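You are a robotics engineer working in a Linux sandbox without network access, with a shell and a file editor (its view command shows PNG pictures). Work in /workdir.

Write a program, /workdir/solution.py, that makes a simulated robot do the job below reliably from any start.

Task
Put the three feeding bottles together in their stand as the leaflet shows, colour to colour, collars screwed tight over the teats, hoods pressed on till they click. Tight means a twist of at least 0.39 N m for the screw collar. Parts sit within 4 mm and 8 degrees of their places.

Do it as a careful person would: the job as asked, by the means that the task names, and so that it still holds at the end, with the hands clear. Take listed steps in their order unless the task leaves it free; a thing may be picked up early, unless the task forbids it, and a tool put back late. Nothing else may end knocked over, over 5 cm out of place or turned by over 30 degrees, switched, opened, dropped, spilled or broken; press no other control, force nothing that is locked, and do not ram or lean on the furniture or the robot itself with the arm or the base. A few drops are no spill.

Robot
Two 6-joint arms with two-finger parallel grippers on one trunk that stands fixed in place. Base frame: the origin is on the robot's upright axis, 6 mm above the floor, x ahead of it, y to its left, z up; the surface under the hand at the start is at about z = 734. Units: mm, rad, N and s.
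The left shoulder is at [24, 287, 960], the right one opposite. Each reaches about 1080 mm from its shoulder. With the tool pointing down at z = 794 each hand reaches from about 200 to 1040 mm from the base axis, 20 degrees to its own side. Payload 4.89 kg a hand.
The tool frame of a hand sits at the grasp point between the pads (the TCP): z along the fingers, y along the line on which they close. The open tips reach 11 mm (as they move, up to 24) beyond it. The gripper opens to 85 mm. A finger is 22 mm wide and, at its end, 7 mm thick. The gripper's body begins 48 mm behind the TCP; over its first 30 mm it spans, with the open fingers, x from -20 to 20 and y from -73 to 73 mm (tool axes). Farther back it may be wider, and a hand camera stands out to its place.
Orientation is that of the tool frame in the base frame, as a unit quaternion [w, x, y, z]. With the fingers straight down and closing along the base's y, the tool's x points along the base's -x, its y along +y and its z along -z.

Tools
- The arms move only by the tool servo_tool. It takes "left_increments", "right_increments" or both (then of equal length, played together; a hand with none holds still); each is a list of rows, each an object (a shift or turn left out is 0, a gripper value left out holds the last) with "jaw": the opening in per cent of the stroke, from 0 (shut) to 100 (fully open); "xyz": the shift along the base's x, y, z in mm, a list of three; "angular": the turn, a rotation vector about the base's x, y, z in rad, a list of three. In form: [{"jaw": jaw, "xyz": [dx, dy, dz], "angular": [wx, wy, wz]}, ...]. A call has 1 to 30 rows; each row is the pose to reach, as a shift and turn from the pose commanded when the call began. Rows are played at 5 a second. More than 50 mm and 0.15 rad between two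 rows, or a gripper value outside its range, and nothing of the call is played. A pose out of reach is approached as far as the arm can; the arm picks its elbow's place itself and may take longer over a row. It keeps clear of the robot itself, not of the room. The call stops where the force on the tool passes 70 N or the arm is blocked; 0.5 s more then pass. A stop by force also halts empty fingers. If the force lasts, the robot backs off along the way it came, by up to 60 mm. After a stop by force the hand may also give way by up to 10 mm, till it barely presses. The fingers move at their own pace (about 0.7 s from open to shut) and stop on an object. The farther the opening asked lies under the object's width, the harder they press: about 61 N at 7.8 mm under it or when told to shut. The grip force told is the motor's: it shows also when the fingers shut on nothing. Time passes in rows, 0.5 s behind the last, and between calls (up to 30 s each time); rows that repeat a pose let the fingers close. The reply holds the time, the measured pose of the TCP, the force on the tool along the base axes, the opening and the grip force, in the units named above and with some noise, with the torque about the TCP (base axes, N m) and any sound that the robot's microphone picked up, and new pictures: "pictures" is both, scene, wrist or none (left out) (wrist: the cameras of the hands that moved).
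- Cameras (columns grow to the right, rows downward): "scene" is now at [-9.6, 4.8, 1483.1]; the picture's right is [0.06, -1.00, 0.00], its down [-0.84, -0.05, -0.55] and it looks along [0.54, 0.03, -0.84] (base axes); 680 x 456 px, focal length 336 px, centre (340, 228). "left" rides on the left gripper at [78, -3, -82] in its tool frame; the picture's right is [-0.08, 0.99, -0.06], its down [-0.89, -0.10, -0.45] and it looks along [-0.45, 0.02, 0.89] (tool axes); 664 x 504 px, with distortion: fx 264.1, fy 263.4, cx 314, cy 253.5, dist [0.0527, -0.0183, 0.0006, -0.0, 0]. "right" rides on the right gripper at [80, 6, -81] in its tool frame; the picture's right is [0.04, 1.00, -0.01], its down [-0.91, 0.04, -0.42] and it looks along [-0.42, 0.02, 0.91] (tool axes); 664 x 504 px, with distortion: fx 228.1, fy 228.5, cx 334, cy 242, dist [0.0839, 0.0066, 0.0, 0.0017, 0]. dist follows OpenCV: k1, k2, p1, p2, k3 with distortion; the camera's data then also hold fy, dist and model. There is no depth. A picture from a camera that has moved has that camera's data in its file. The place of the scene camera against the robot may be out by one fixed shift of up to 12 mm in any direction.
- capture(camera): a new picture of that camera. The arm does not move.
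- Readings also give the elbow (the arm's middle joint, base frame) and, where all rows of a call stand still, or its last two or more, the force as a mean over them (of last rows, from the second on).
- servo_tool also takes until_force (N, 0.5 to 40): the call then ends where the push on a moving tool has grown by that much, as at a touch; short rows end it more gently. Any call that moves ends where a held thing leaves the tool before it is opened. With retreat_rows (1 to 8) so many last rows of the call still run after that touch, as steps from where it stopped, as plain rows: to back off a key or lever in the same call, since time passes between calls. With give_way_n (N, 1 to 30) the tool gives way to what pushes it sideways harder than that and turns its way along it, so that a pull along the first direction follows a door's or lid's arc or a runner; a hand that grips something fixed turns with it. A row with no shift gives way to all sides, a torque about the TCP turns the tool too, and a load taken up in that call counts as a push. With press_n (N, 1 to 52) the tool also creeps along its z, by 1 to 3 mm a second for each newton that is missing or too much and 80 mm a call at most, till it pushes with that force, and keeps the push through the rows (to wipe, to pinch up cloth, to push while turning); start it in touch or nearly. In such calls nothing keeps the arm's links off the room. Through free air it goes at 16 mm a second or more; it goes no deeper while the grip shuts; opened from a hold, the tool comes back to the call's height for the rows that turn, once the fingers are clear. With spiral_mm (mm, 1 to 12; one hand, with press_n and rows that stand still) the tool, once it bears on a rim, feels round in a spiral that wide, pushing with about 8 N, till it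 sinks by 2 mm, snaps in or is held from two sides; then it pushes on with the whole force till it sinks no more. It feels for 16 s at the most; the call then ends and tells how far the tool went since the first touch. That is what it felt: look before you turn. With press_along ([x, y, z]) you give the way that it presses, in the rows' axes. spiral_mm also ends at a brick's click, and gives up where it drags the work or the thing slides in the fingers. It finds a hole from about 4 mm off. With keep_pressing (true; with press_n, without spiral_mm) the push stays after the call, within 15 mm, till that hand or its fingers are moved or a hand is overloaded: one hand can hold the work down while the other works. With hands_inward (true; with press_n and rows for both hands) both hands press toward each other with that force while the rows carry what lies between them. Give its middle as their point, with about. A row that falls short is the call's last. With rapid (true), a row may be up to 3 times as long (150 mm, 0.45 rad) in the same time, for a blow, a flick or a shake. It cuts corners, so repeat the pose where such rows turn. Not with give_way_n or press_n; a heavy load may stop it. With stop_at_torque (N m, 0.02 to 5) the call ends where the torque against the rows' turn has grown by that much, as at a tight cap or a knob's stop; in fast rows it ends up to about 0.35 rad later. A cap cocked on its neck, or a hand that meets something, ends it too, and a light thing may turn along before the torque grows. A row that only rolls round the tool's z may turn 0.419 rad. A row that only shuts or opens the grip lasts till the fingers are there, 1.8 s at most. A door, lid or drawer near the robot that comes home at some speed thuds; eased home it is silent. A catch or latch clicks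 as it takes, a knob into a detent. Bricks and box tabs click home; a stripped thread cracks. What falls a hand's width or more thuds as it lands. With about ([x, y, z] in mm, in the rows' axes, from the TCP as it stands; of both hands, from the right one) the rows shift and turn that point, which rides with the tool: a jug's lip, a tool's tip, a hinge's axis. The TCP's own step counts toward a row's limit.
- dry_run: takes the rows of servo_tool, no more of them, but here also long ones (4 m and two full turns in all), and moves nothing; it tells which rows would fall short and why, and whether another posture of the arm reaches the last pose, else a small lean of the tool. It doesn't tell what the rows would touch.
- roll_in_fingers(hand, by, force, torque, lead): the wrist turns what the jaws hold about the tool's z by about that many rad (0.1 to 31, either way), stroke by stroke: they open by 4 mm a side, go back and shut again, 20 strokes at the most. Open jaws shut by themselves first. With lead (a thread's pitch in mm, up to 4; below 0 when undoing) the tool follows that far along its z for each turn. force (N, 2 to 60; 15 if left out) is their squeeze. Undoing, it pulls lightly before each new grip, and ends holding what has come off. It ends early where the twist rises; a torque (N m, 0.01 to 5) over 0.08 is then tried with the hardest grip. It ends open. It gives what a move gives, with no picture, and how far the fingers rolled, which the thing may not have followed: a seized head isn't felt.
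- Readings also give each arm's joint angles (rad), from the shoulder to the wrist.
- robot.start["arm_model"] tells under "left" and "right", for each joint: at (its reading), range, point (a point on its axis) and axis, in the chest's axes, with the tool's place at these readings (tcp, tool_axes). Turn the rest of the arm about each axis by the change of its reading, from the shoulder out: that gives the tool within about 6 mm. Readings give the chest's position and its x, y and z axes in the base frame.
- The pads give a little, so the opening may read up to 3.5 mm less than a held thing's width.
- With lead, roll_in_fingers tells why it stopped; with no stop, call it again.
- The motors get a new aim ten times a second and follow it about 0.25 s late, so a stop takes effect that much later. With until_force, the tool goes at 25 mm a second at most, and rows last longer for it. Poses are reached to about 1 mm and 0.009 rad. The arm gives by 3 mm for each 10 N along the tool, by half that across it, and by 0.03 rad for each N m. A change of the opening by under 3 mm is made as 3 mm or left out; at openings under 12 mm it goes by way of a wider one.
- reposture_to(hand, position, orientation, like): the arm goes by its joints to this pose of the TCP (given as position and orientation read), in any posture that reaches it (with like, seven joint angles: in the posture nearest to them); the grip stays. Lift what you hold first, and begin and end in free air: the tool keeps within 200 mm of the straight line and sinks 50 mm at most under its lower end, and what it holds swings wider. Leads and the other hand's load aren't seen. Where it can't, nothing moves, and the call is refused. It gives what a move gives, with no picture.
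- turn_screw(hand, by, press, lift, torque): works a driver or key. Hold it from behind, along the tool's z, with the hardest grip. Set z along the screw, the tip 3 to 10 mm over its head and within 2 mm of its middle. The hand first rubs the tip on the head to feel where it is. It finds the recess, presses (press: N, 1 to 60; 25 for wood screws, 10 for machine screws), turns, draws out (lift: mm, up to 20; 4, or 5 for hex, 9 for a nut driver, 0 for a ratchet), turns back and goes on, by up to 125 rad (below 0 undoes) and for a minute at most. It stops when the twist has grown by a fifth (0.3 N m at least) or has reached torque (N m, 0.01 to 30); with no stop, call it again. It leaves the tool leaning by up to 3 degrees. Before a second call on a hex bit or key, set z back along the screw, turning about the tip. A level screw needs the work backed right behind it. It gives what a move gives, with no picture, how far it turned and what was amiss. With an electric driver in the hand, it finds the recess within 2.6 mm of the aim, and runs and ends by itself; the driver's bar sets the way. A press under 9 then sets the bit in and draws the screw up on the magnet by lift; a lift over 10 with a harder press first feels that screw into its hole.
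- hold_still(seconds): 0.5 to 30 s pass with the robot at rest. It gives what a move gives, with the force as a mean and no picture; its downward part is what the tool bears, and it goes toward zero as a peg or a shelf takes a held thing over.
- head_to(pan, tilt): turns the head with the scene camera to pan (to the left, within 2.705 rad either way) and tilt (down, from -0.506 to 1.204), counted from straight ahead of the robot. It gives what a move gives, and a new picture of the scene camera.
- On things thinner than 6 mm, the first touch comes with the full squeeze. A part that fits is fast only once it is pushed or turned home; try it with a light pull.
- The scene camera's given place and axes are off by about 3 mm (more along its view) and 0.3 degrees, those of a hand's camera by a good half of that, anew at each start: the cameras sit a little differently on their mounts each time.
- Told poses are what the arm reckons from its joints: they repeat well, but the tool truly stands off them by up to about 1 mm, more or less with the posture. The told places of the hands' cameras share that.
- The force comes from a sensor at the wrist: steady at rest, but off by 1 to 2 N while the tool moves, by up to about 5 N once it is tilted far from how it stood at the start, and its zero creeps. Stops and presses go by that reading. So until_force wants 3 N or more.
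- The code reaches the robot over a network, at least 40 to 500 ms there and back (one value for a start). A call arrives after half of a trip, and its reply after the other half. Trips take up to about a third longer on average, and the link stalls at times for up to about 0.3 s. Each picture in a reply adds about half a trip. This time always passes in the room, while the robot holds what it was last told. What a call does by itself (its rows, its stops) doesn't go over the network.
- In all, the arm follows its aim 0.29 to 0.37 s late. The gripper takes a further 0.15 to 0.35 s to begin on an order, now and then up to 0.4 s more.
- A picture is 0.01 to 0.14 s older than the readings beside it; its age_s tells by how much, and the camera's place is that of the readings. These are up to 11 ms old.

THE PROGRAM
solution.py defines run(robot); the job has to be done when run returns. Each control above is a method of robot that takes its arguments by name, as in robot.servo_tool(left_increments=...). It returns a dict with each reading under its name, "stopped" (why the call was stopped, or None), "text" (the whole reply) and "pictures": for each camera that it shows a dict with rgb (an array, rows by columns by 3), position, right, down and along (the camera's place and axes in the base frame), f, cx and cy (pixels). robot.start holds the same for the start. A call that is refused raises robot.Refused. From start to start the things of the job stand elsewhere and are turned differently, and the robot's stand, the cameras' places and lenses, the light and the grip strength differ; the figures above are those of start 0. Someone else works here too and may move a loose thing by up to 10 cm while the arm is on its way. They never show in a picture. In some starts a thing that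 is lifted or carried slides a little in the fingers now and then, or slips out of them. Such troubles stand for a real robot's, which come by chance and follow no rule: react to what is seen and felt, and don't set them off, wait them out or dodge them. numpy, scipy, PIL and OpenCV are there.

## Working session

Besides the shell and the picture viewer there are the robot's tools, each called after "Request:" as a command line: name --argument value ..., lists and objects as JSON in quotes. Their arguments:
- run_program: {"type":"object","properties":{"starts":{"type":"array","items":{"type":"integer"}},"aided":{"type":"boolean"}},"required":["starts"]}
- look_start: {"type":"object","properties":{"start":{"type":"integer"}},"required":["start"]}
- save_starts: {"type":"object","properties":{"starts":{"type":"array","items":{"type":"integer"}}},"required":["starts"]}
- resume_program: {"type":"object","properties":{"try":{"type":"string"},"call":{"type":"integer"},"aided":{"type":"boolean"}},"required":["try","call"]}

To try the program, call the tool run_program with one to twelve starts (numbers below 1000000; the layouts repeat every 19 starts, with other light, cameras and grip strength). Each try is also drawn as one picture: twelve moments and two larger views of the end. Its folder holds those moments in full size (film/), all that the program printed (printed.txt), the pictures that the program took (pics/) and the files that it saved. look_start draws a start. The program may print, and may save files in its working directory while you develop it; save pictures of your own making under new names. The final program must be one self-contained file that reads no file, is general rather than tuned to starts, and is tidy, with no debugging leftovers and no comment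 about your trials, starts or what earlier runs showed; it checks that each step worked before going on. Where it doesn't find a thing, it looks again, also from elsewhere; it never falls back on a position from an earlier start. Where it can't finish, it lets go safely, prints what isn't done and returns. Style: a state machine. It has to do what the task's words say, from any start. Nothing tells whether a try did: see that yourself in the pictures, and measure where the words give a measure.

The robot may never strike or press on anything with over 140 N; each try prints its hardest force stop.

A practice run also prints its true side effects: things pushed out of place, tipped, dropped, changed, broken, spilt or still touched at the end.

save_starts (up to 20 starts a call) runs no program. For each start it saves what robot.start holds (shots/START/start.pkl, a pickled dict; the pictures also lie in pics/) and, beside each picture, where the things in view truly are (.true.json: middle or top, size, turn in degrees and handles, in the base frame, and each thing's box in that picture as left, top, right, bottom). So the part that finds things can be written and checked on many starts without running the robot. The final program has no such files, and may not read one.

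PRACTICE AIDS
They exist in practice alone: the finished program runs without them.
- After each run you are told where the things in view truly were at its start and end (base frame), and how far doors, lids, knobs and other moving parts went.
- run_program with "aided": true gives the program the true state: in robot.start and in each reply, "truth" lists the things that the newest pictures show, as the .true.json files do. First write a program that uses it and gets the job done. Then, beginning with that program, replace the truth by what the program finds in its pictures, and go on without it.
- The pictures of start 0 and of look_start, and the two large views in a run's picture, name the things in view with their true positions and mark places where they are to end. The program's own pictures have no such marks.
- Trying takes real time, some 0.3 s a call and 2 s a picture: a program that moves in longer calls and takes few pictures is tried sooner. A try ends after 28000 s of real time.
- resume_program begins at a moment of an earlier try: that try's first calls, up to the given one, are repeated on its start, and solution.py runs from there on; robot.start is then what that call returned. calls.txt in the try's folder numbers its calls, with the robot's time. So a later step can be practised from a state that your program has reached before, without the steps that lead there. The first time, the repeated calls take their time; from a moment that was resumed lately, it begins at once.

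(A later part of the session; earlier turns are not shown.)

View /workdir/pics/m0.png

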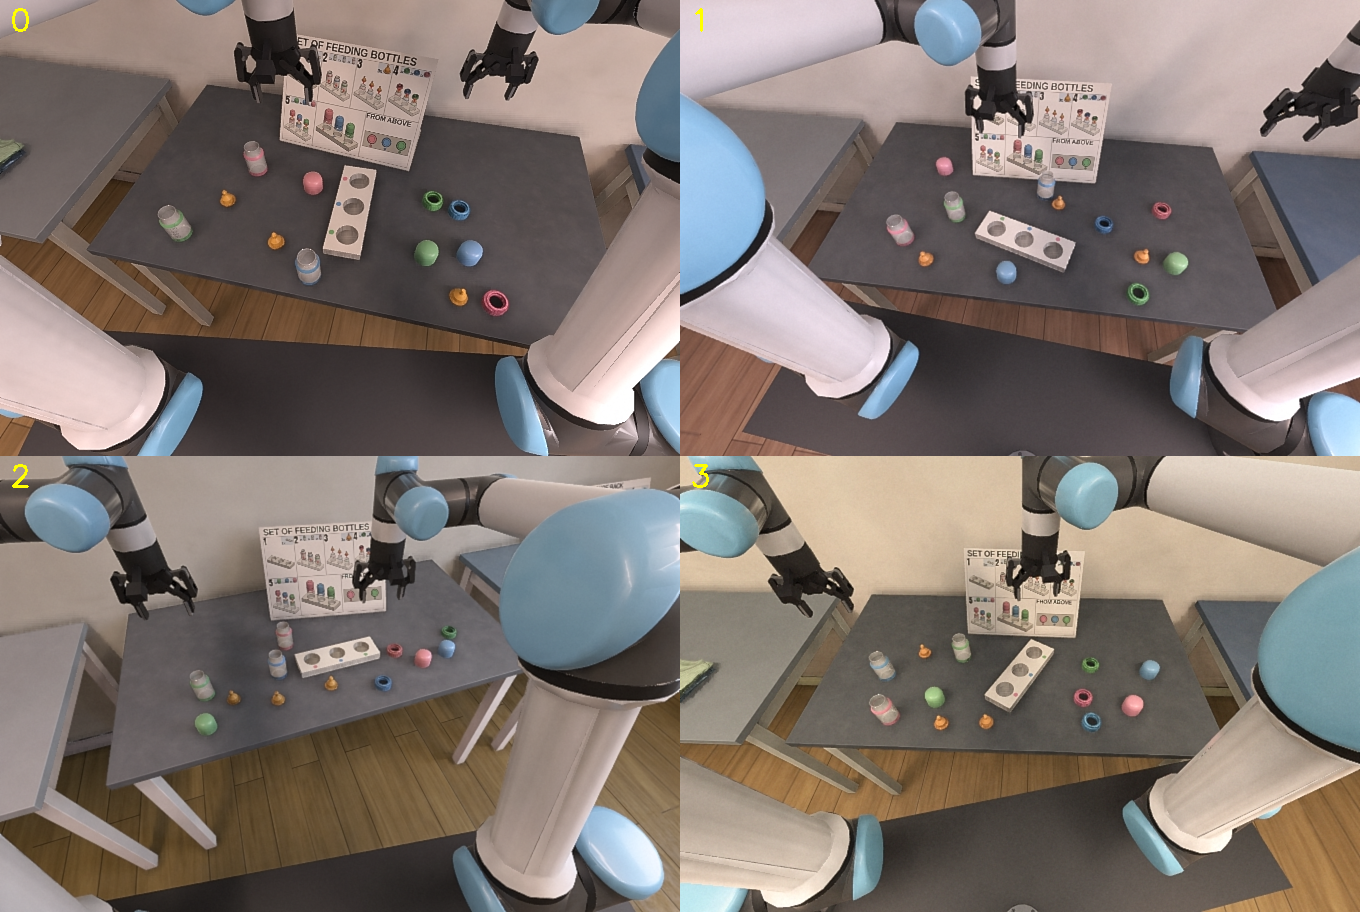

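View /workdir/pics/m1.png

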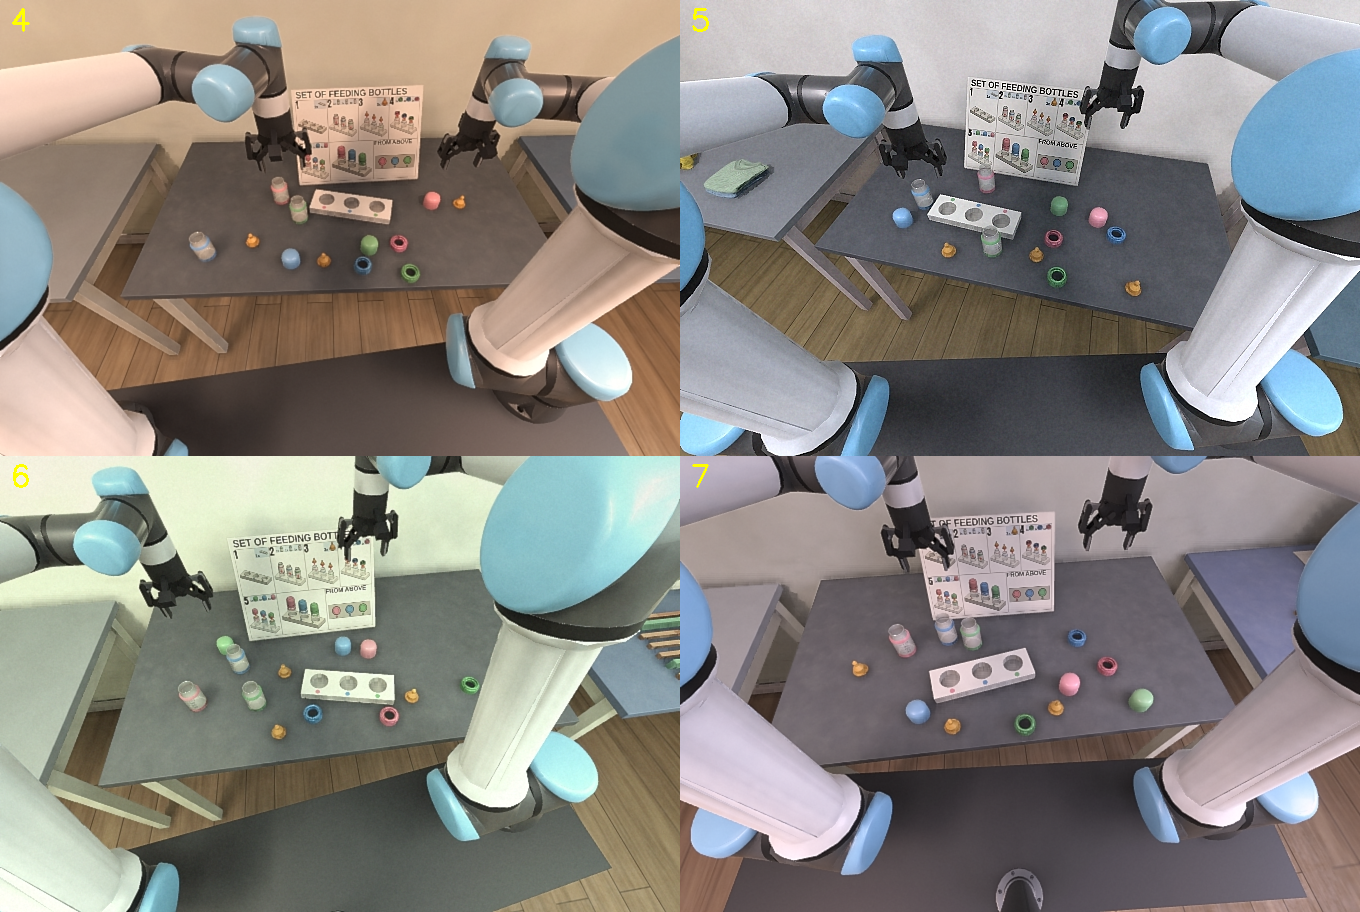

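View /workdir/pics/m2.png

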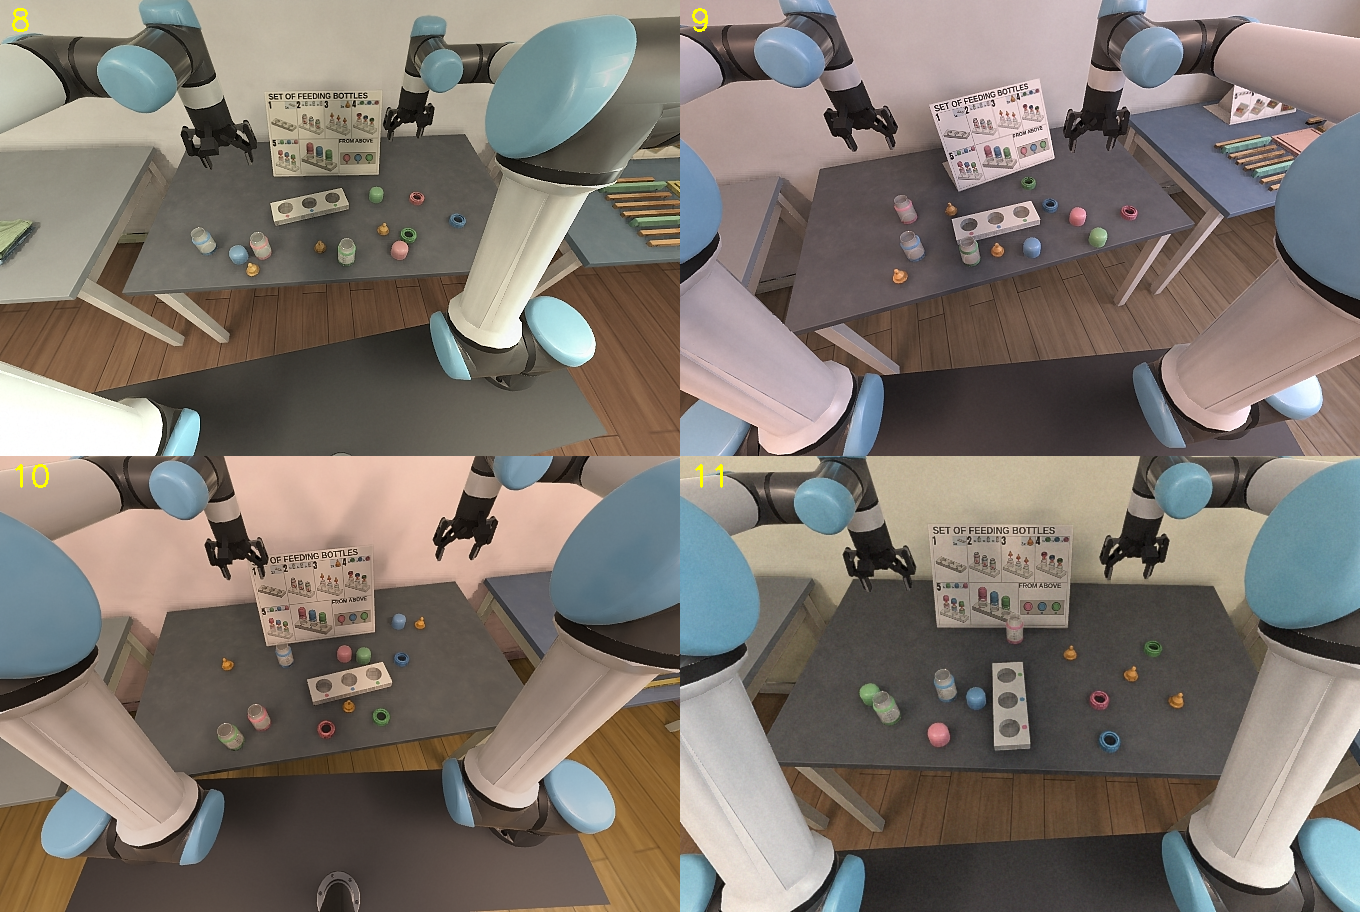

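View /workdir/pics/m3.png

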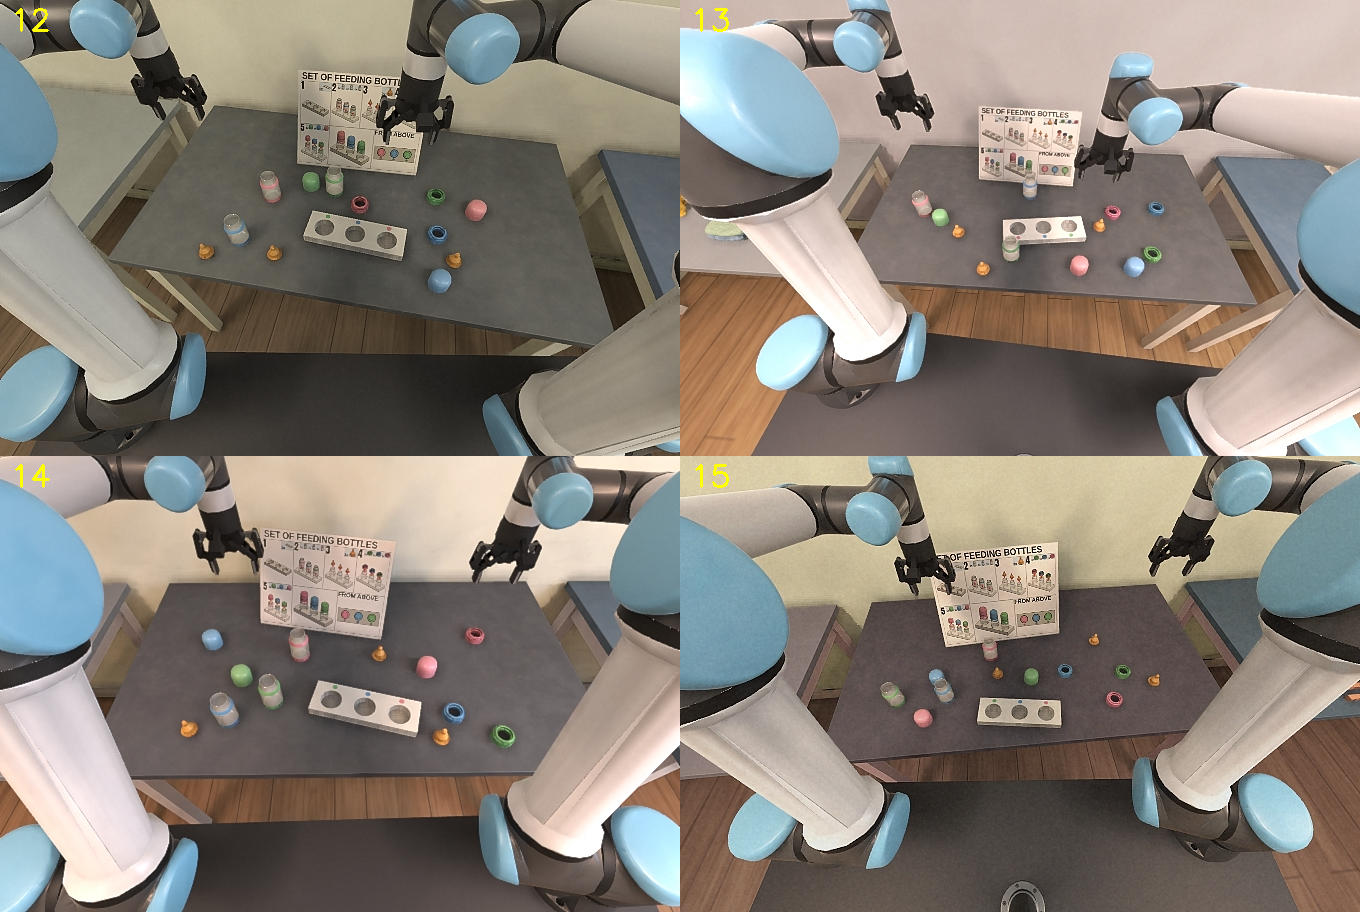

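View /workdir/pics/m4.png

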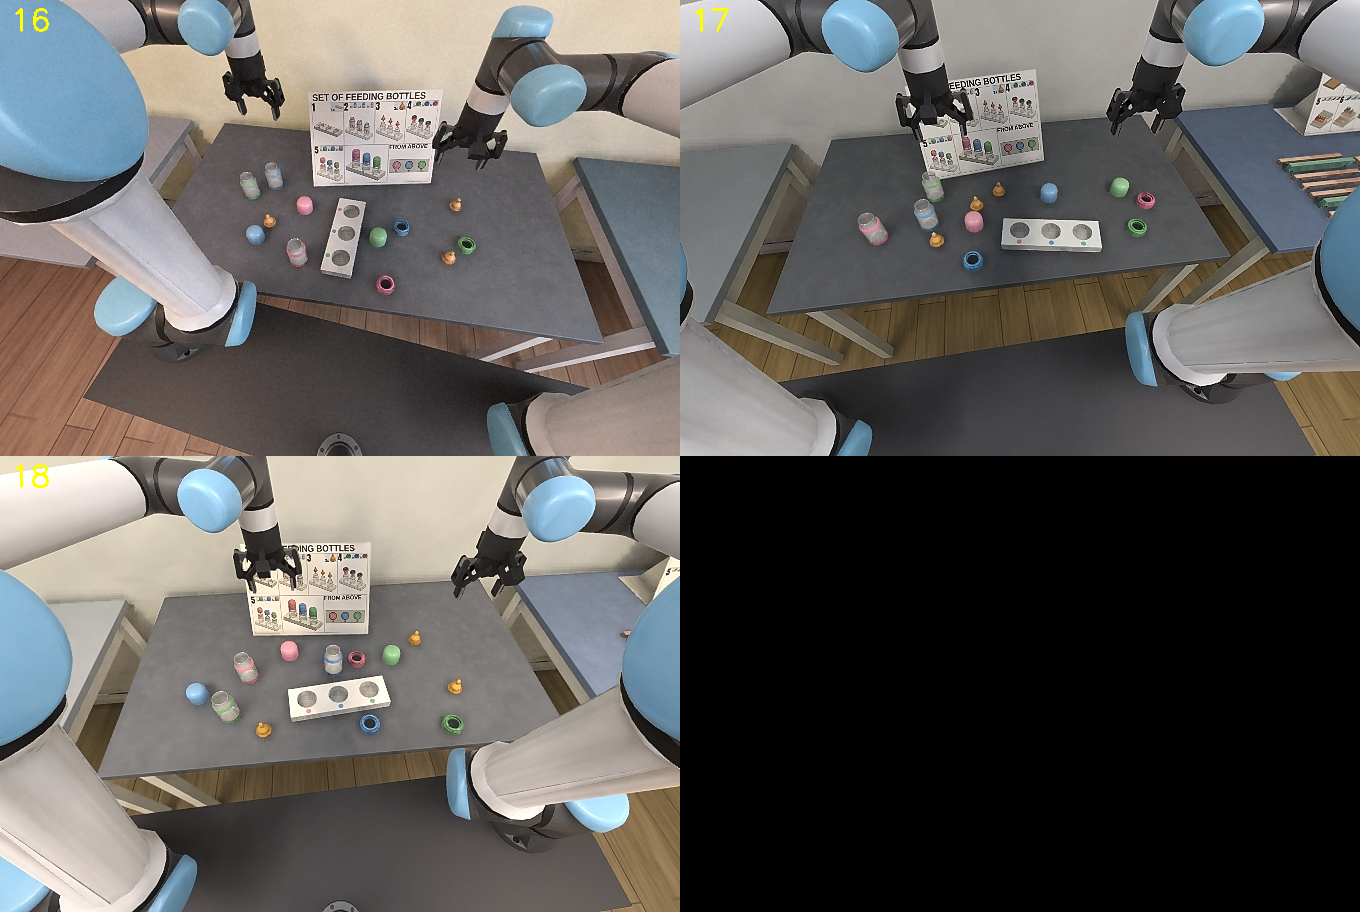

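```bash
cd /workdir; cat > dev/base.py <<'E'
import numpy as np, cv2, pickle, json
from scipy.spatial.transform import Rotation as Rot
DOWN = Rot.from_quat([0, 1, 0, 0])
def rot(q): return Rot.from_quat([q[1], q[2], q[3], q[0]])
def ori(yaw=0.0, pitch=0.0):
    return Rot.from_euler('z', yaw) * Rot.from_euler('y', -pitch) * DOWN
class X:
    def __init__(s, robot):
        s.r = robot; s.last = robot.start; s.n = 0
        s.cmd = {h: (np.array(s.last[h+'_position'], float), rot(s.last[h+'_orientation'])) for h in ('left','right')}
        s.truth = s.last.get('truth')
    def pos(s,h): return np.array(s.last[h+'_position'], float)
    def sync(s,h): s.cmd[h]=(s.pos(h), rot(s.last[h+'_orientation']))
    def got(s, r, tag='', show=False):
        s.n += 1
        s.last = {**s.last, **r}
        if r.get('truth'): s.truth = r['truth']
        if show or r.get('stopped'): print('---', s.n, tag, '\n', '\n'.join(l for l in r['text'].split('\n') if not any(k in l for k in ('elbow','chest','head pan','truth'))))
        return r
    def rows(s,h,p,R=None,jaw=None,step=45,astep=0.14,hold=0):
        p0,R0=s.cmd[h]
        R = R0 if R is None else R
        d=np.array(p,float)-p0; w=(R*R0.inv()).as_rotvec()
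        n=int(max(1,np.ceil(np.linalg.norm(d)/step),np.ceil(np.linalg.norm(w)/astep)))
        rows=[{'xyz':(d*k/n).tolist(),'angular':(w*k/n).tolist()} for k in range(1,n+1)]
        rows+= [dict(rows[-1]) for _ in range(hold)]
        if jaw is not None:
            for r in rows: r['jaw']=float(jaw)/0.85
        return rows,(np.array(p,float),R)
    def move(s,h,p,R=None,jaw=None,step=45,astep=0.14,hold=0,show=False,tag='',**kw):
        rows,goal=s.rows(h,p,R,jaw,step,astep,hold)
        r=s.got(s.r.servo_tool(**{h+'_increments':rows},**kw),tag,show)
        s.cmd[h]=goal
        if r.get('stopped') or 'press_n' in kw or 'give_way_n' in kw: s.sync(h)
        return r
    def rel(s,h,d,**kw): return s.move(h,s.cmd[h][0]+np.array(d,float),**kw)
    def jaw(s,h,g,**kw): return s.got(s.r.servo_tool(**{h+'_increments':[{'jaw':g/0.85}]}),**kw)
    def things(s,name):
        t=s.truth
        if isinstance(t,dict): t=t['things']
        return [x for x in t if x['name']==name]
E
cat dev/base.py > solution.py; cat >> solution.py <<'E'
def run(robot):
    x=X(robot)
    print(robot.start['truth'])
    print([a for a in dir(robot) if not a.startswith('_')])
    r=x.move('left',[600,90,1000],ori(-0.26,0.55),hold=2,pictures='wrist',show=True)
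    print({k:v for k,v in r.items() if k not in('pictures','text')})
    x.move('left',[690,65,1050],ori(-0.26,0.9),hold=2,pictures='wrist',show=True)
    x.move('left',[740,150,1060],ori(-0.26,0.9),hold=2,pictures='wrist')
    x.move('left',[690,-40,1060],ori(-0.26,0.9),hold=2,pictures='wrist')
    x.move('left',[560,12,900],ori(0,0),hold=2,pictures='wrist')
    x.move('left',[600,12,800],ori(0,0),hold=2,pictures='wrist')
    x.move('left',[600,12,900],ori(0,0))
    x.move('left',[520,357,900],ori(0,0))
    x.move('left',[520,357,790],ori(0,0.5),hold=2,pictures='wrist')
    x.move('left',[520,357,900],ori(0,0))
    x.move('left',[390,453,900],ori(0,0.5))
    x.move('left',[390,453,840],ori(0,0.7),hold=2,pictures='wrist')
    x.move('right',[530,-280,900],ori(0,0))
    x.move('right',[540,-280,780],ori(0,0.2),hold=2,pictures='wrist')
    x.move('right',[530,-280,900],ori(0,0))
    x.move('right',[380,-178,900],ori(0,0))
    x.move('right',[380,-178,800],ori(0,0.5),hold=2,pictures='both',show=True)
E
```

```text
(no output)
```

Request:
run_program --starts '[0]' --aided true

```text
start 0: the program ran to its end; ended at 37 s after 17 calls; force stops 0; side effects: none; picture: runs/002_start0/film.png
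truly, at the start (base frame, mm): bottle stand middle [534.0, 12.0, 748.0], turned 172.0 degrees; feeding bottle middle [672.0, 296.0, 782.0], turned -142.0 degrees; latex teat middle [550.0, 357.0, 757.0], turned -112.0 degrees; feeding bottle middle [339.0, 105.0, 782.0], turned 34.0 degrees; latex teat middle [301.0, -246.0, 757.0], turned 156.0 degrees; feeding bottle middle [439.0, 453.0, 782.0], turned -79.0 degrees; latex teat middle [424.0, 200.0, 757.0], turned -118.0 degrees; screw collar middle [291.0, -327.0, 745.0], turned -127.0 degrees; teat hood middle [617.0, 125.0, 757.0], turned -6.0 degrees; screw collar middle [552.0, -280.0, 745.0], turned 87.0 degrees; teat hood middle [414.0, -285.0, 757.0], turned -34.0 degrees; screw collar middle [580.0, -211.0, 745.0], turned 10.0 degrees; teat hood middle [408.0, -178.0, 757.0], turned 141.0 degrees; bottle leaflet middle [840.0, 25.0, 866.0], turned -105.0 degrees
truly, at the end (base frame, mm): bottle stand middle [534.0, 12.0, 748.0], turned 172.0 degrees; feeding bottle middle [672.0, 296.0, 782.0], turned -142.0 degrees; latex teat middle [550.0, 357.0, 757.0], turned -112.0 degrees; feeding bottle middle [339.0, 105.0, 782.0], turned 34.0 degrees; latex teat middle [301.0, -246.0, 757.0], turned 156.0 degrees; feeding bottle middle [439.0, 453.0, 782.0], turned -79.0 degrees; latex teat middle [424.0, 200.0, 757.0], turned -118.0 degrees; screw collar middle [291.0, -327.0, 745.0], turned -127.0 degrees; teat hood middle [617.0, 125.0, 757.0], turned -6.0 degrees; screw collar middle [552.0, -280.0, 745.0], turned 87.0 degrees; teat hood middle [414.0, -285.0, 757.0], turned -34.0 degrees; screw collar middle [580.0, -211.0, 745.0], turned 10.0 degrees; teat hood middle [408.0, -178.0, 757.0], turned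 141.0 degrees
entre': [424.0, 200.0, 757.0], 'size': [41.0, 40.0, 47.0], 'yaw': -118.0, 'tilt': 0, 'foot_top_z': [734.0, 781.0]}, {'name': 'screw collar', 'centre': [291.0, -327.0, 745.0], 'size': [55.0, 53.0, 23.0], 'yaw': -127.0, 'tilt': 0, 'foot_top_z': [734.0, 757.0]}, {'name': 'teat hood', 'centre': [617.0, 125.0, 757.0], 'size': [54.0, 52.0, 47.0], 'yaw': -6.0, 'tilt': 0, 'foot_top_z': [734.0, 780.0]}, {'name': 'screw collar', 'centre': [552.0, -280.0, 745.0], 'size': [55.0, 53.0, 23.0], 'yaw': 87.0, 'tilt': 0, 'foot_top_z': [734.0, 757.0]}, {'name': 'teat hood', 'centre': [414.0, -285.0, 757.0], 'size': [54.0, 52.0, 47.0], 'yaw': -34.0, 'tilt': 0, 'foot_top_z': [734.0, 780.0]}, {'name': 'screw collar', 'centre': [580.0, -211.0, 745.0], 'size': [55.0, 53.0, 23.0], 'yaw': 10.0, 'tilt': 0, 'foot_top_z': [734.0, 757.0]}, {'name': 'teat hood', 'centre': [408.0, -178.0, 757.0], 'size': [54.0, 52.0, 47.0], 'yaw': 141.0, 'tilt': 0, 'foot_top_z': [734.0, 780.0]}, {'name': 'bottle leaflet', 'centre': [840.0, 25.0, 866.0], 'size': [419.0, 192.0, 265.0], 'yaw': -105.0, 'tilt': 0, 'foot_top_z': [734.0, 999.0]}]}
--- 2  
 time: 4.5
left_position: [689.7, 65.4, 1050.5]
left_orientation: [0.431, 0.118, 0.893, -0.056]
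left_contact_force: [0.2, -0.4, -0.1]
left_mean force: [0.58, -0.79, 0.35]
left_torque: [0.04, -0.01, 0.04]
left_finger_gap: 85.2
left_gripper_force: 0.1
left_joint angles: [0.351, 0.358, 0.0, 1.857, 3.11, 1.641, 0.054]
right_position: [688.8, -286.5, 1007.6]
right_orientation: [0.001, 0.0, 1.0, 0.0]
right_contact_force: [0.6, -0.3, -0.6]
right_mean force: [0.31, -0.34, -0.31]
right_torque: [0.04, 0.09, 0.0]
right_finger_gap: 85.2
right_gripper_force: 0.2
right_joint angles: [0.0, 0.363, 0.0, 1.485, 1.85, 1.571, 0.0]
left joints allow a turn about the tool's z of: [2.967, -2.967]
--- 17  
 time: 36.7
left_position: [398.1, 447.3, 899.3]
left_orientation: [0.233, -0.002, 0.973, 0.0]
left_contact_force: [0.3, -0.7, -0.6]
left_mean force: [0.32, -0.72, -0.42]
left_torque: [0.1, -0.01, 0.05]
left_finger_gap: 85.2
left_gripper_force: 0.1
left_joint angles: [-0.74, -0.511, 0.0, 2.775, 2.621, 1.262, -0.679]
right_position: [380.0, -178.0, 800.6]
right_orientation: [0.248, 0.001, 0.969, 0.0]
right_contact_force: [0.2, 0.4, -0.2]
right_mean force: [0.46, 0.65, 0.43]
right_torque: [-0.08, 0.04, 0.0]
right_finger_gap: 85.2
right_gripper_force: 0.1
right_joint angles: [0.435, 0.361, 0.0, 2.66, 3.48, 1.775, 0.389]
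right joints allow a turn about the tool's z of: [2.618, -3.316]
```

```bash
cd /workdir; ls runs/002_start0 runs/002_start0/*/; cat runs/002_start0/calls.txt | cut -c1-300; cut -c1-700 runs/002_start0/printed.txt | head -30
```

```text
runs/002_start0:
calls.txt
film
film.png
pics
printed.txt
solution.py

runs/002_start0/film/:
00_0s.png
01_7s.png
02_7s.png
03_12s.png
04_19s.png
05_19s.png
06_25s.png
07_25s.png
08_31s.png
09_37s.png
10_37s.png
11_37s.png

runs/002_start0/pics/:
000_left.json
000_left.png
000_right.json
000_right.png
000_scene.json
000_scene.png
001_left.json
001_left.png
002_left.json
002_left.png
003_left.json
003_left.png
005_left.json
005_left.png
006_left.json
006_left.png
008_left.json
008_left.png
012_left.json
012_left.png
016_left.json
016_left.png
018_right.json
018_right.png
022_right.json
022_right.png
022_scene.json
022_scene.png
1 2.3 s servo_tool
2 4.5 s servo_tool
3 6.7 s servo_tool
4 9.3 s servo_tool
5 12.3 s servo_tool
6 14.5 s servo_tool
7 16.3 s servo_tool
8 19.1 s servo_tool
9 21.3 s servo_tool
10 23.5 s servo_tool
11 25.3 s servo_tool
12 26.5 s servo_tool
13 28.7 s servo_tool
14 30.7 s servo_tool
15 32.5 s servo_tool
16 34.5 s servo_tool
17 36.7 s servo_tool
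[{'name': 'bottle stand', 'centre': [534.0, 12.0, 748.0], 'size': [284.0, 93.0, 28.0], 'yaw': 172.0, 'tilt': 0, 'foot_top_z': [734.0, 762.0]}, {'name': 'feeding bottle', 'centre': [672.0, 296.0, 782.0], 'size': [55.0, 53.0, 96.0], 'yaw': -142.0, 'tilt': 0, 'foot_top_z': [734.0, 830.0]}, {'name': 'latex teat', 'centre': [550.0, 357.0, 757.0], 'size': [41.0, 40.0, 47.0], 'yaw': -112.0, 'tilt': 0, 'foot_top_z': [734.0, 781.0]}, {'name': 'feeding bottle', 'centre': [339.0, 105.0, 782.0], 'size': [55.0, 53.0, 96.0], 'yaw': 34.0, 'tilt': 0, 'foot_top_z': [734.0, 830.0]}, {'name': 'latex teat', 'centre': [301.0, -246.0, 757.0], 'size': [41.0, 40.0, 47.0], 'yaw': 156.0, 'tilt': 0, 'foot_top_z': [734
['Refused', 'start']
--- 1  
 time: 2.3
left_position: [599.9, 90.0, 1000.7]
left_orientation: [0.269, 0.125, 0.954, -0.036]
left_contact_force: [-0.1, -0.5, 0.0]
left_mean force: [0.24, -0.62, 0.21]
left_torque: [0.07, -0.01, 0.03]
left_finger_gap: 85.2
left_gripper_force: 0.0
left_joint angles: [0.354, 0.204, 0.0, 1.967, 2.717, 1.618, 0.079]
right_position: [688.7, -286.4, 1007.6]
right_orientation: [0.001, 0.0, 1.0, 0.0]
right_contact_force: [0.0, 0.1, -0.3]
right_mean force: [0.01, -0.03, -0.08]
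right_torque: [-0.02, 0.0, 0.0]
right_finger_gap: 85.2
right_gripper_force: 0.0
right_joint angles: [0.0, 0.363, 0.0, 1.485, 1.85, 1.571, 0.0]
left joints allow a turn about the tool's z of: [3.142, -2.967]
{'stopped': None, 'time': 2.3, 'left_position': [599.9, 90.0, 1000.7], 'left_orientation': [0.269, 0.125, 0.954, -0.036], 'left_contact_force': [-0.1, -0.5, 0.0], 'left_mean force': [0.24, -0.62, 0.21], 'left_torque': [0.07, -0.01, 0.03], 'left_finger_gap': 85.2, 'left_gripper_force': 0.0, 'left_joint angles': [0.354, 0.204, 0.0, 1.967, 2.717, 1.618, 0.079], 'left_elbow': [138.2, 383.9, 1376.1], 'right_position': [688.7, -286.4, 1007.6], 'right_orientation': [0.001, 0.0, 1.0, 0.0], 'right_contact_force': [0.0, 0.1, -0.3], 'right_mean force': [0.01, -0.03, -0.08], 'right_torque': [-0.02, 0.0, 0.0], 'right_finger_gap': 85.2, 'right_gripper_force': 0.0, 'right_joint angles': [0.0, 0.363, 0.0, 1
--- 2  
 time: 4.5
left_position: [689.7, 65.4, 1050.5]
left_orientation: [0.431, 0.118, 0.893, -0.056]
left_contact_force: [0.2, -0.4, -0.1]
left_mean force: [0.58, -0.79, 0.35]
left_torque: [0.04, -0.01, 0.04]
left_finger_gap: 85.2
```

```bash
cd /workdir; cat > dev/tile.py <<'E'
import sys, cv2, numpy as np
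out=sys.argv[1]; cols=int(sys.argv[2]); sc=float(sys.argv[3]); flip=int(sys.argv[4])
ims=[]
for f in sys.argv[5:]:
    im=cv2.imread(f)
    if flip and 'scene' not in f: im=im[::-1,::-1].copy()
    im=cv2.resize(im,None,fx=sc,fy=sc,interpolation=cv2.INTER_CUBIC if sc>1 else cv2.INTER_AREA)
    cv2.putText(im,f.split('/')[-1][:-4],(5,15),0,0.5,(0,255,255),1)
    ims.append(im)
H=max(i.shape[0] for i in ims); W=max(i.shape[1] for i in ims)
ims=[cv2.copyMakeBorder(i,0,H-i.shape[0],0,W-i.shape[1],cv2.BORDER_CONSTANT) for i in ims]
while len(ims)%cols: ims.append(ims[0]*0)
cv2.imwrite(out,np.vstack([np.hstack(ims[i:i+cols]) for i in range(0,len(ims),cols)]))
E
P=runs/002_start0/pics; python3 dev/tile.py pics/a.png 2 1.3 1 $P/001_left.png $P/002_left.png $P/003_left.png $P/005_left.png;  python3 dev/tile.py pics/b.png 3 1 1 $P/006_left.png $P/008_left.png $P/012_left.png $P/016_left.png $P/018_right.png $P/022_right.png
```

```text
(no output)
```

View /workdir/pics/a.png

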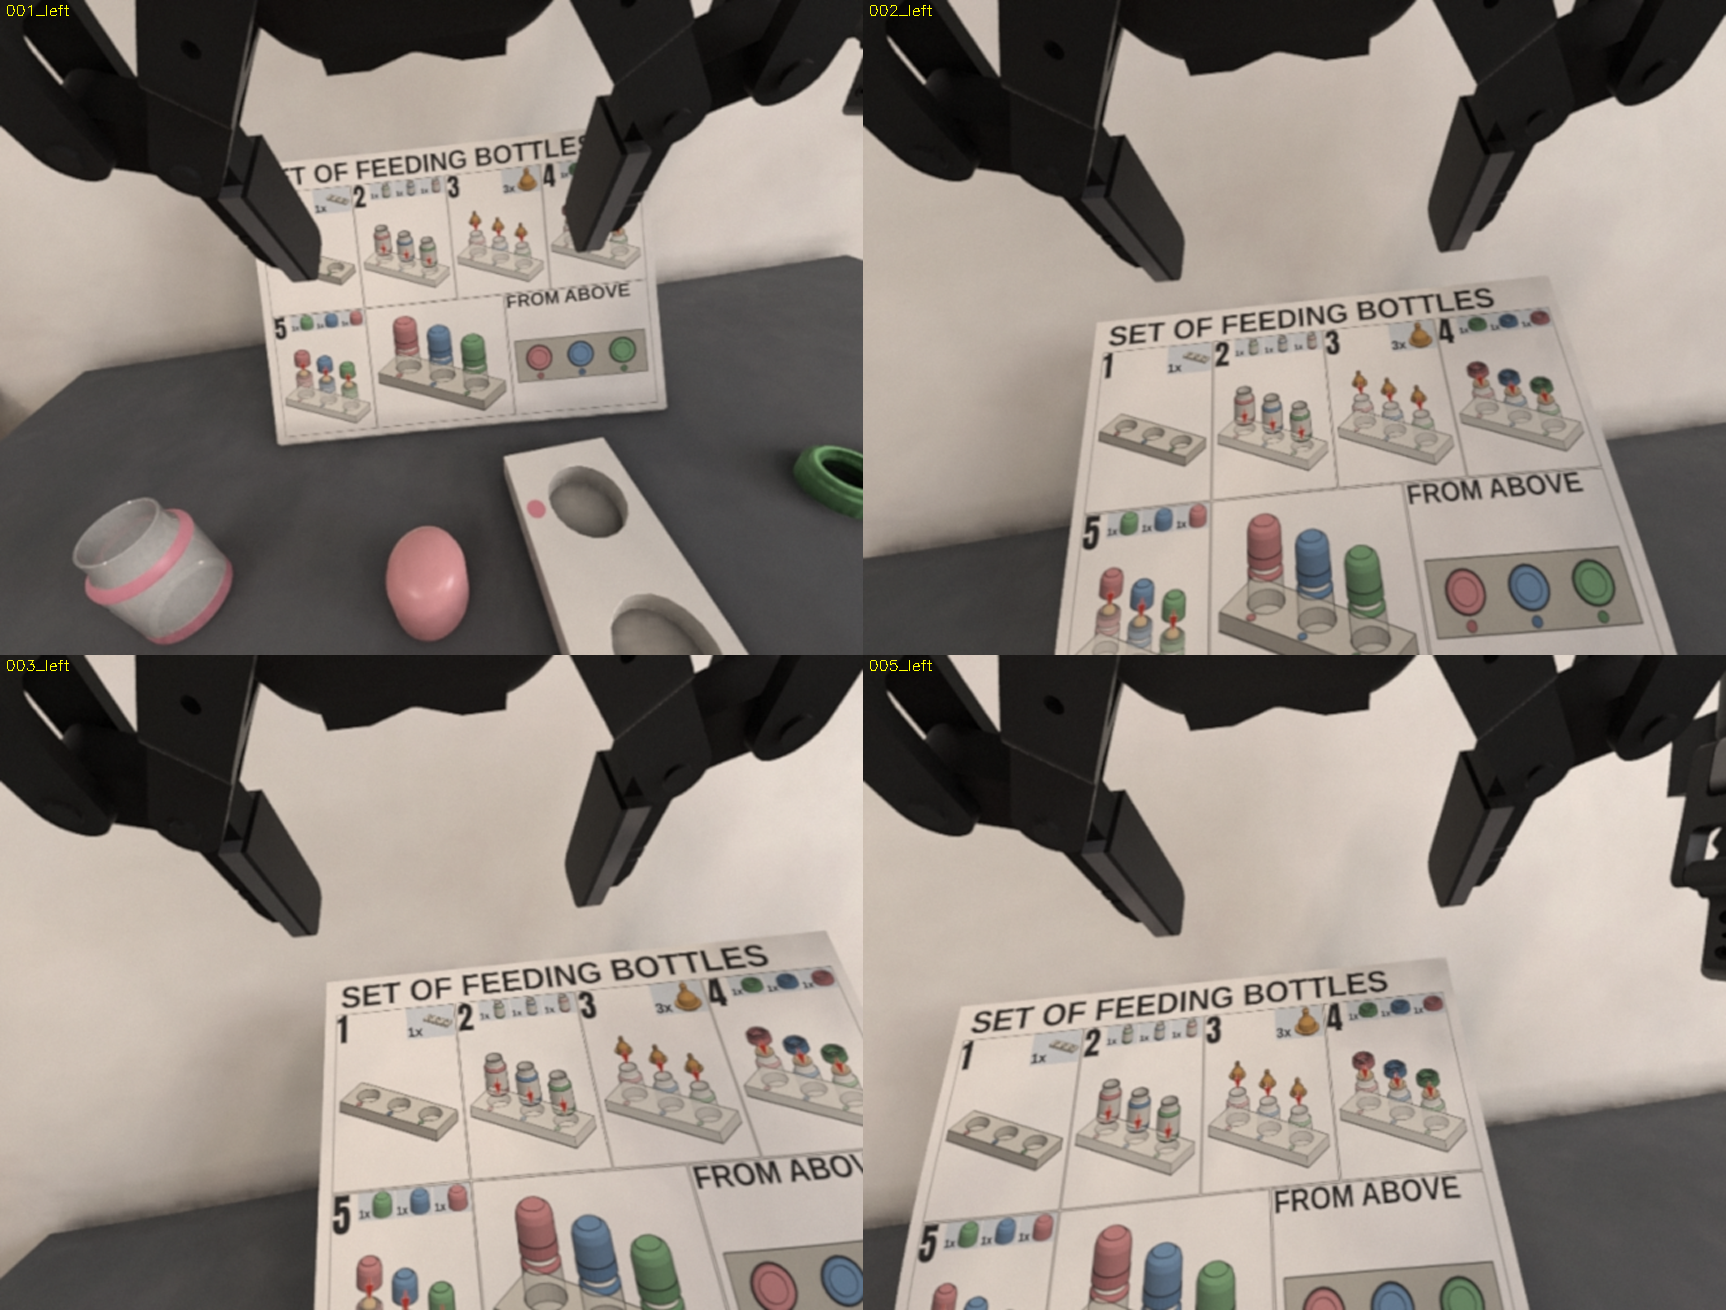

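View /workdir/pics/b.png

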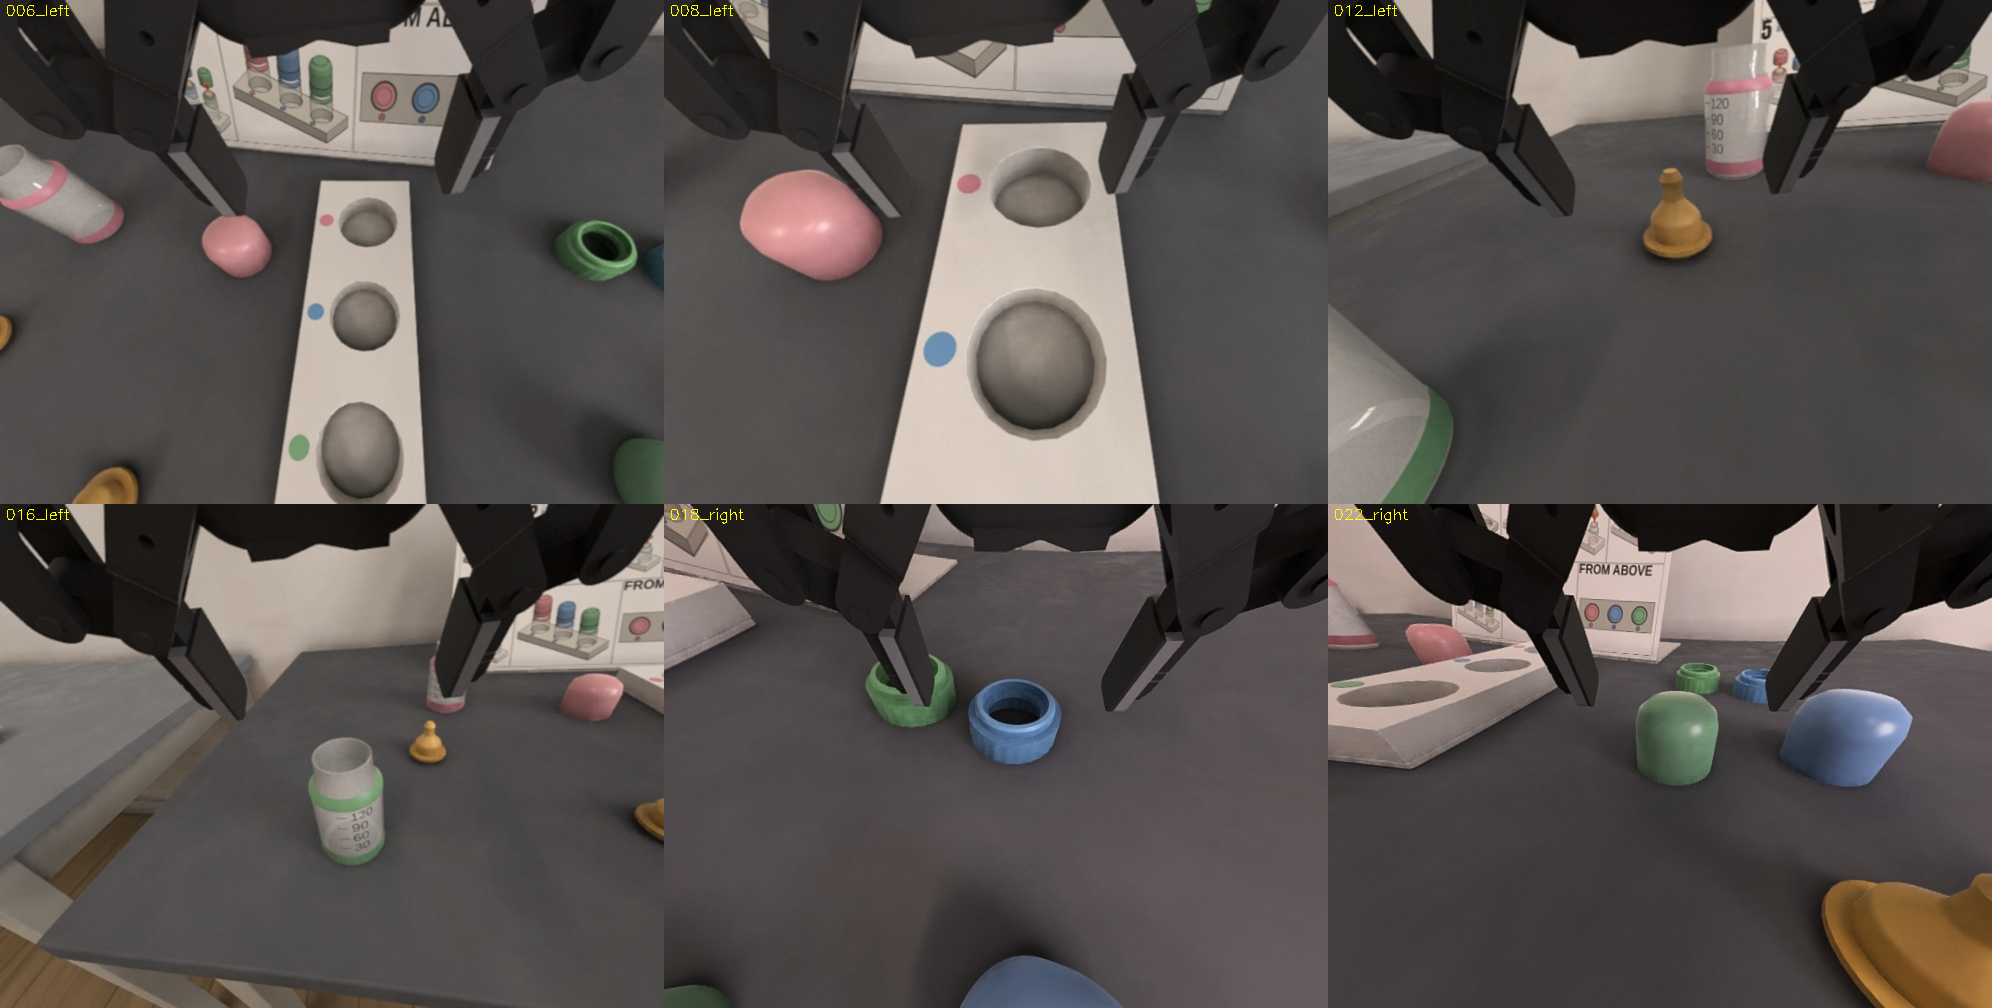

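```bash
cd /workdir; cat > dev/cam.py <<'E'
import numpy as np, cv2, json
class Cam:
    def __init__(s,d,rgb=None):
        s.p=np.array(d['position'],float); s.R=np.array([d['right'],d['down'],d['along']],float)
        s.K=np.array([[d['f'],0,d['cx']],[0,d.get('fy',d['f']),d['cy']],[0,0,1]],float)
        s.dist=np.array(d.get('dist',[0]*5),float); s.rgb=d.get('rgb',rgb)
    def proj(s,P):
        P=np.asarray(P,float); q=(P.reshape(-1,3)-s.p)@s.R.T
        return cv2.projectPoints(q,np.zeros(3),np.zeros(3),s.K,s.dist)[0].reshape(P.shape[:-1]+(2,))
    def ray(s,uv):
        uv=np.asarray(uv,float); n=cv2.undistortPointsIter(uv.reshape(-1,1,2),s.K,s.dist,None,None,(3,50,1e-8)).reshape(-1,2)
        return (np.c_[n,np.ones(len(n))]@s.R).reshape(uv.shape[:-1]+(3,))
    def at(s,uv,z):
        r=s.ray(uv); return s.p+r*((z-s.p[2])/r[...,2:3])
def load(path):
    return Cam(json.load(open(path+'.json')),cv2.imread(path+'.png')[...,::-1].copy())
def plane(c,o,ex,ey,w,h,res):
    X,Y=np.meshgrid(np.arange(-w/2,w/2,res),np.arange(-h/2,h/2,res))
    P=np.array(o)+X[...,None]*np.array(ex)+Y[...,None]*np.array(ey)
    uv=c.proj(P).astype(np.float32)
    return cv2.remap(c.rgb,uv[...,0],uv[...,1],cv2.INTER_CUBIC)
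def grid(im,res,step=10):
    im=im.copy(); h,w=im.shape[:2]; o=im.copy()
    for k in range(-30,31):
        x=int(round(w/2+k*step/res)); y=int(round(h/2+k*step/res))
        col=(255,0,0) if k==0 else (255,255,0)
        cv2.line(o,(x,0),(x,h),col,1); cv2.line(o,(0,y),(w,y),col,1)
    return cv2.addWeighted(im,0.7,o,0.3,0)
E
mkdir -p keep; cp -r runs/002_start0/pics keep/r002; cat > dev/t1.py <<'E'
import sys; sys.path.insert(0,'dev')
from cam import *
P='keep/r002/'
a=np.radians(172); ex=[np.cos(a),np.sin(a),0]; ey=[np.sin(a),-np.cos(a),0]
ims=[grid(plane(load(P+n),[534,12,762],ex,ey,320,120,0.2),0.2) for n in('006_left','008_left')]
def side(n,c,w=80,h=120):
    cam=load(P+n); d=np.array(c)-cam.p; d[2]=0; d/=np.linalg.norm(d)
    return grid(plane(cam,c,[d[1],-d[0],0],[0,0,-1],w,h,0.2),0.2)
row=np.hstack([side('012_left',[672,296,784]),side('012_left',[550,357,764]),side('022_right',[580,-211,754]),side('022_right',[408,-178,754])])
cv2.imwrite('pics/a.png',np.vstack(ims+[row])[...,::-1])
E
python3 dev/t1.py
```

```text
(no output)
```

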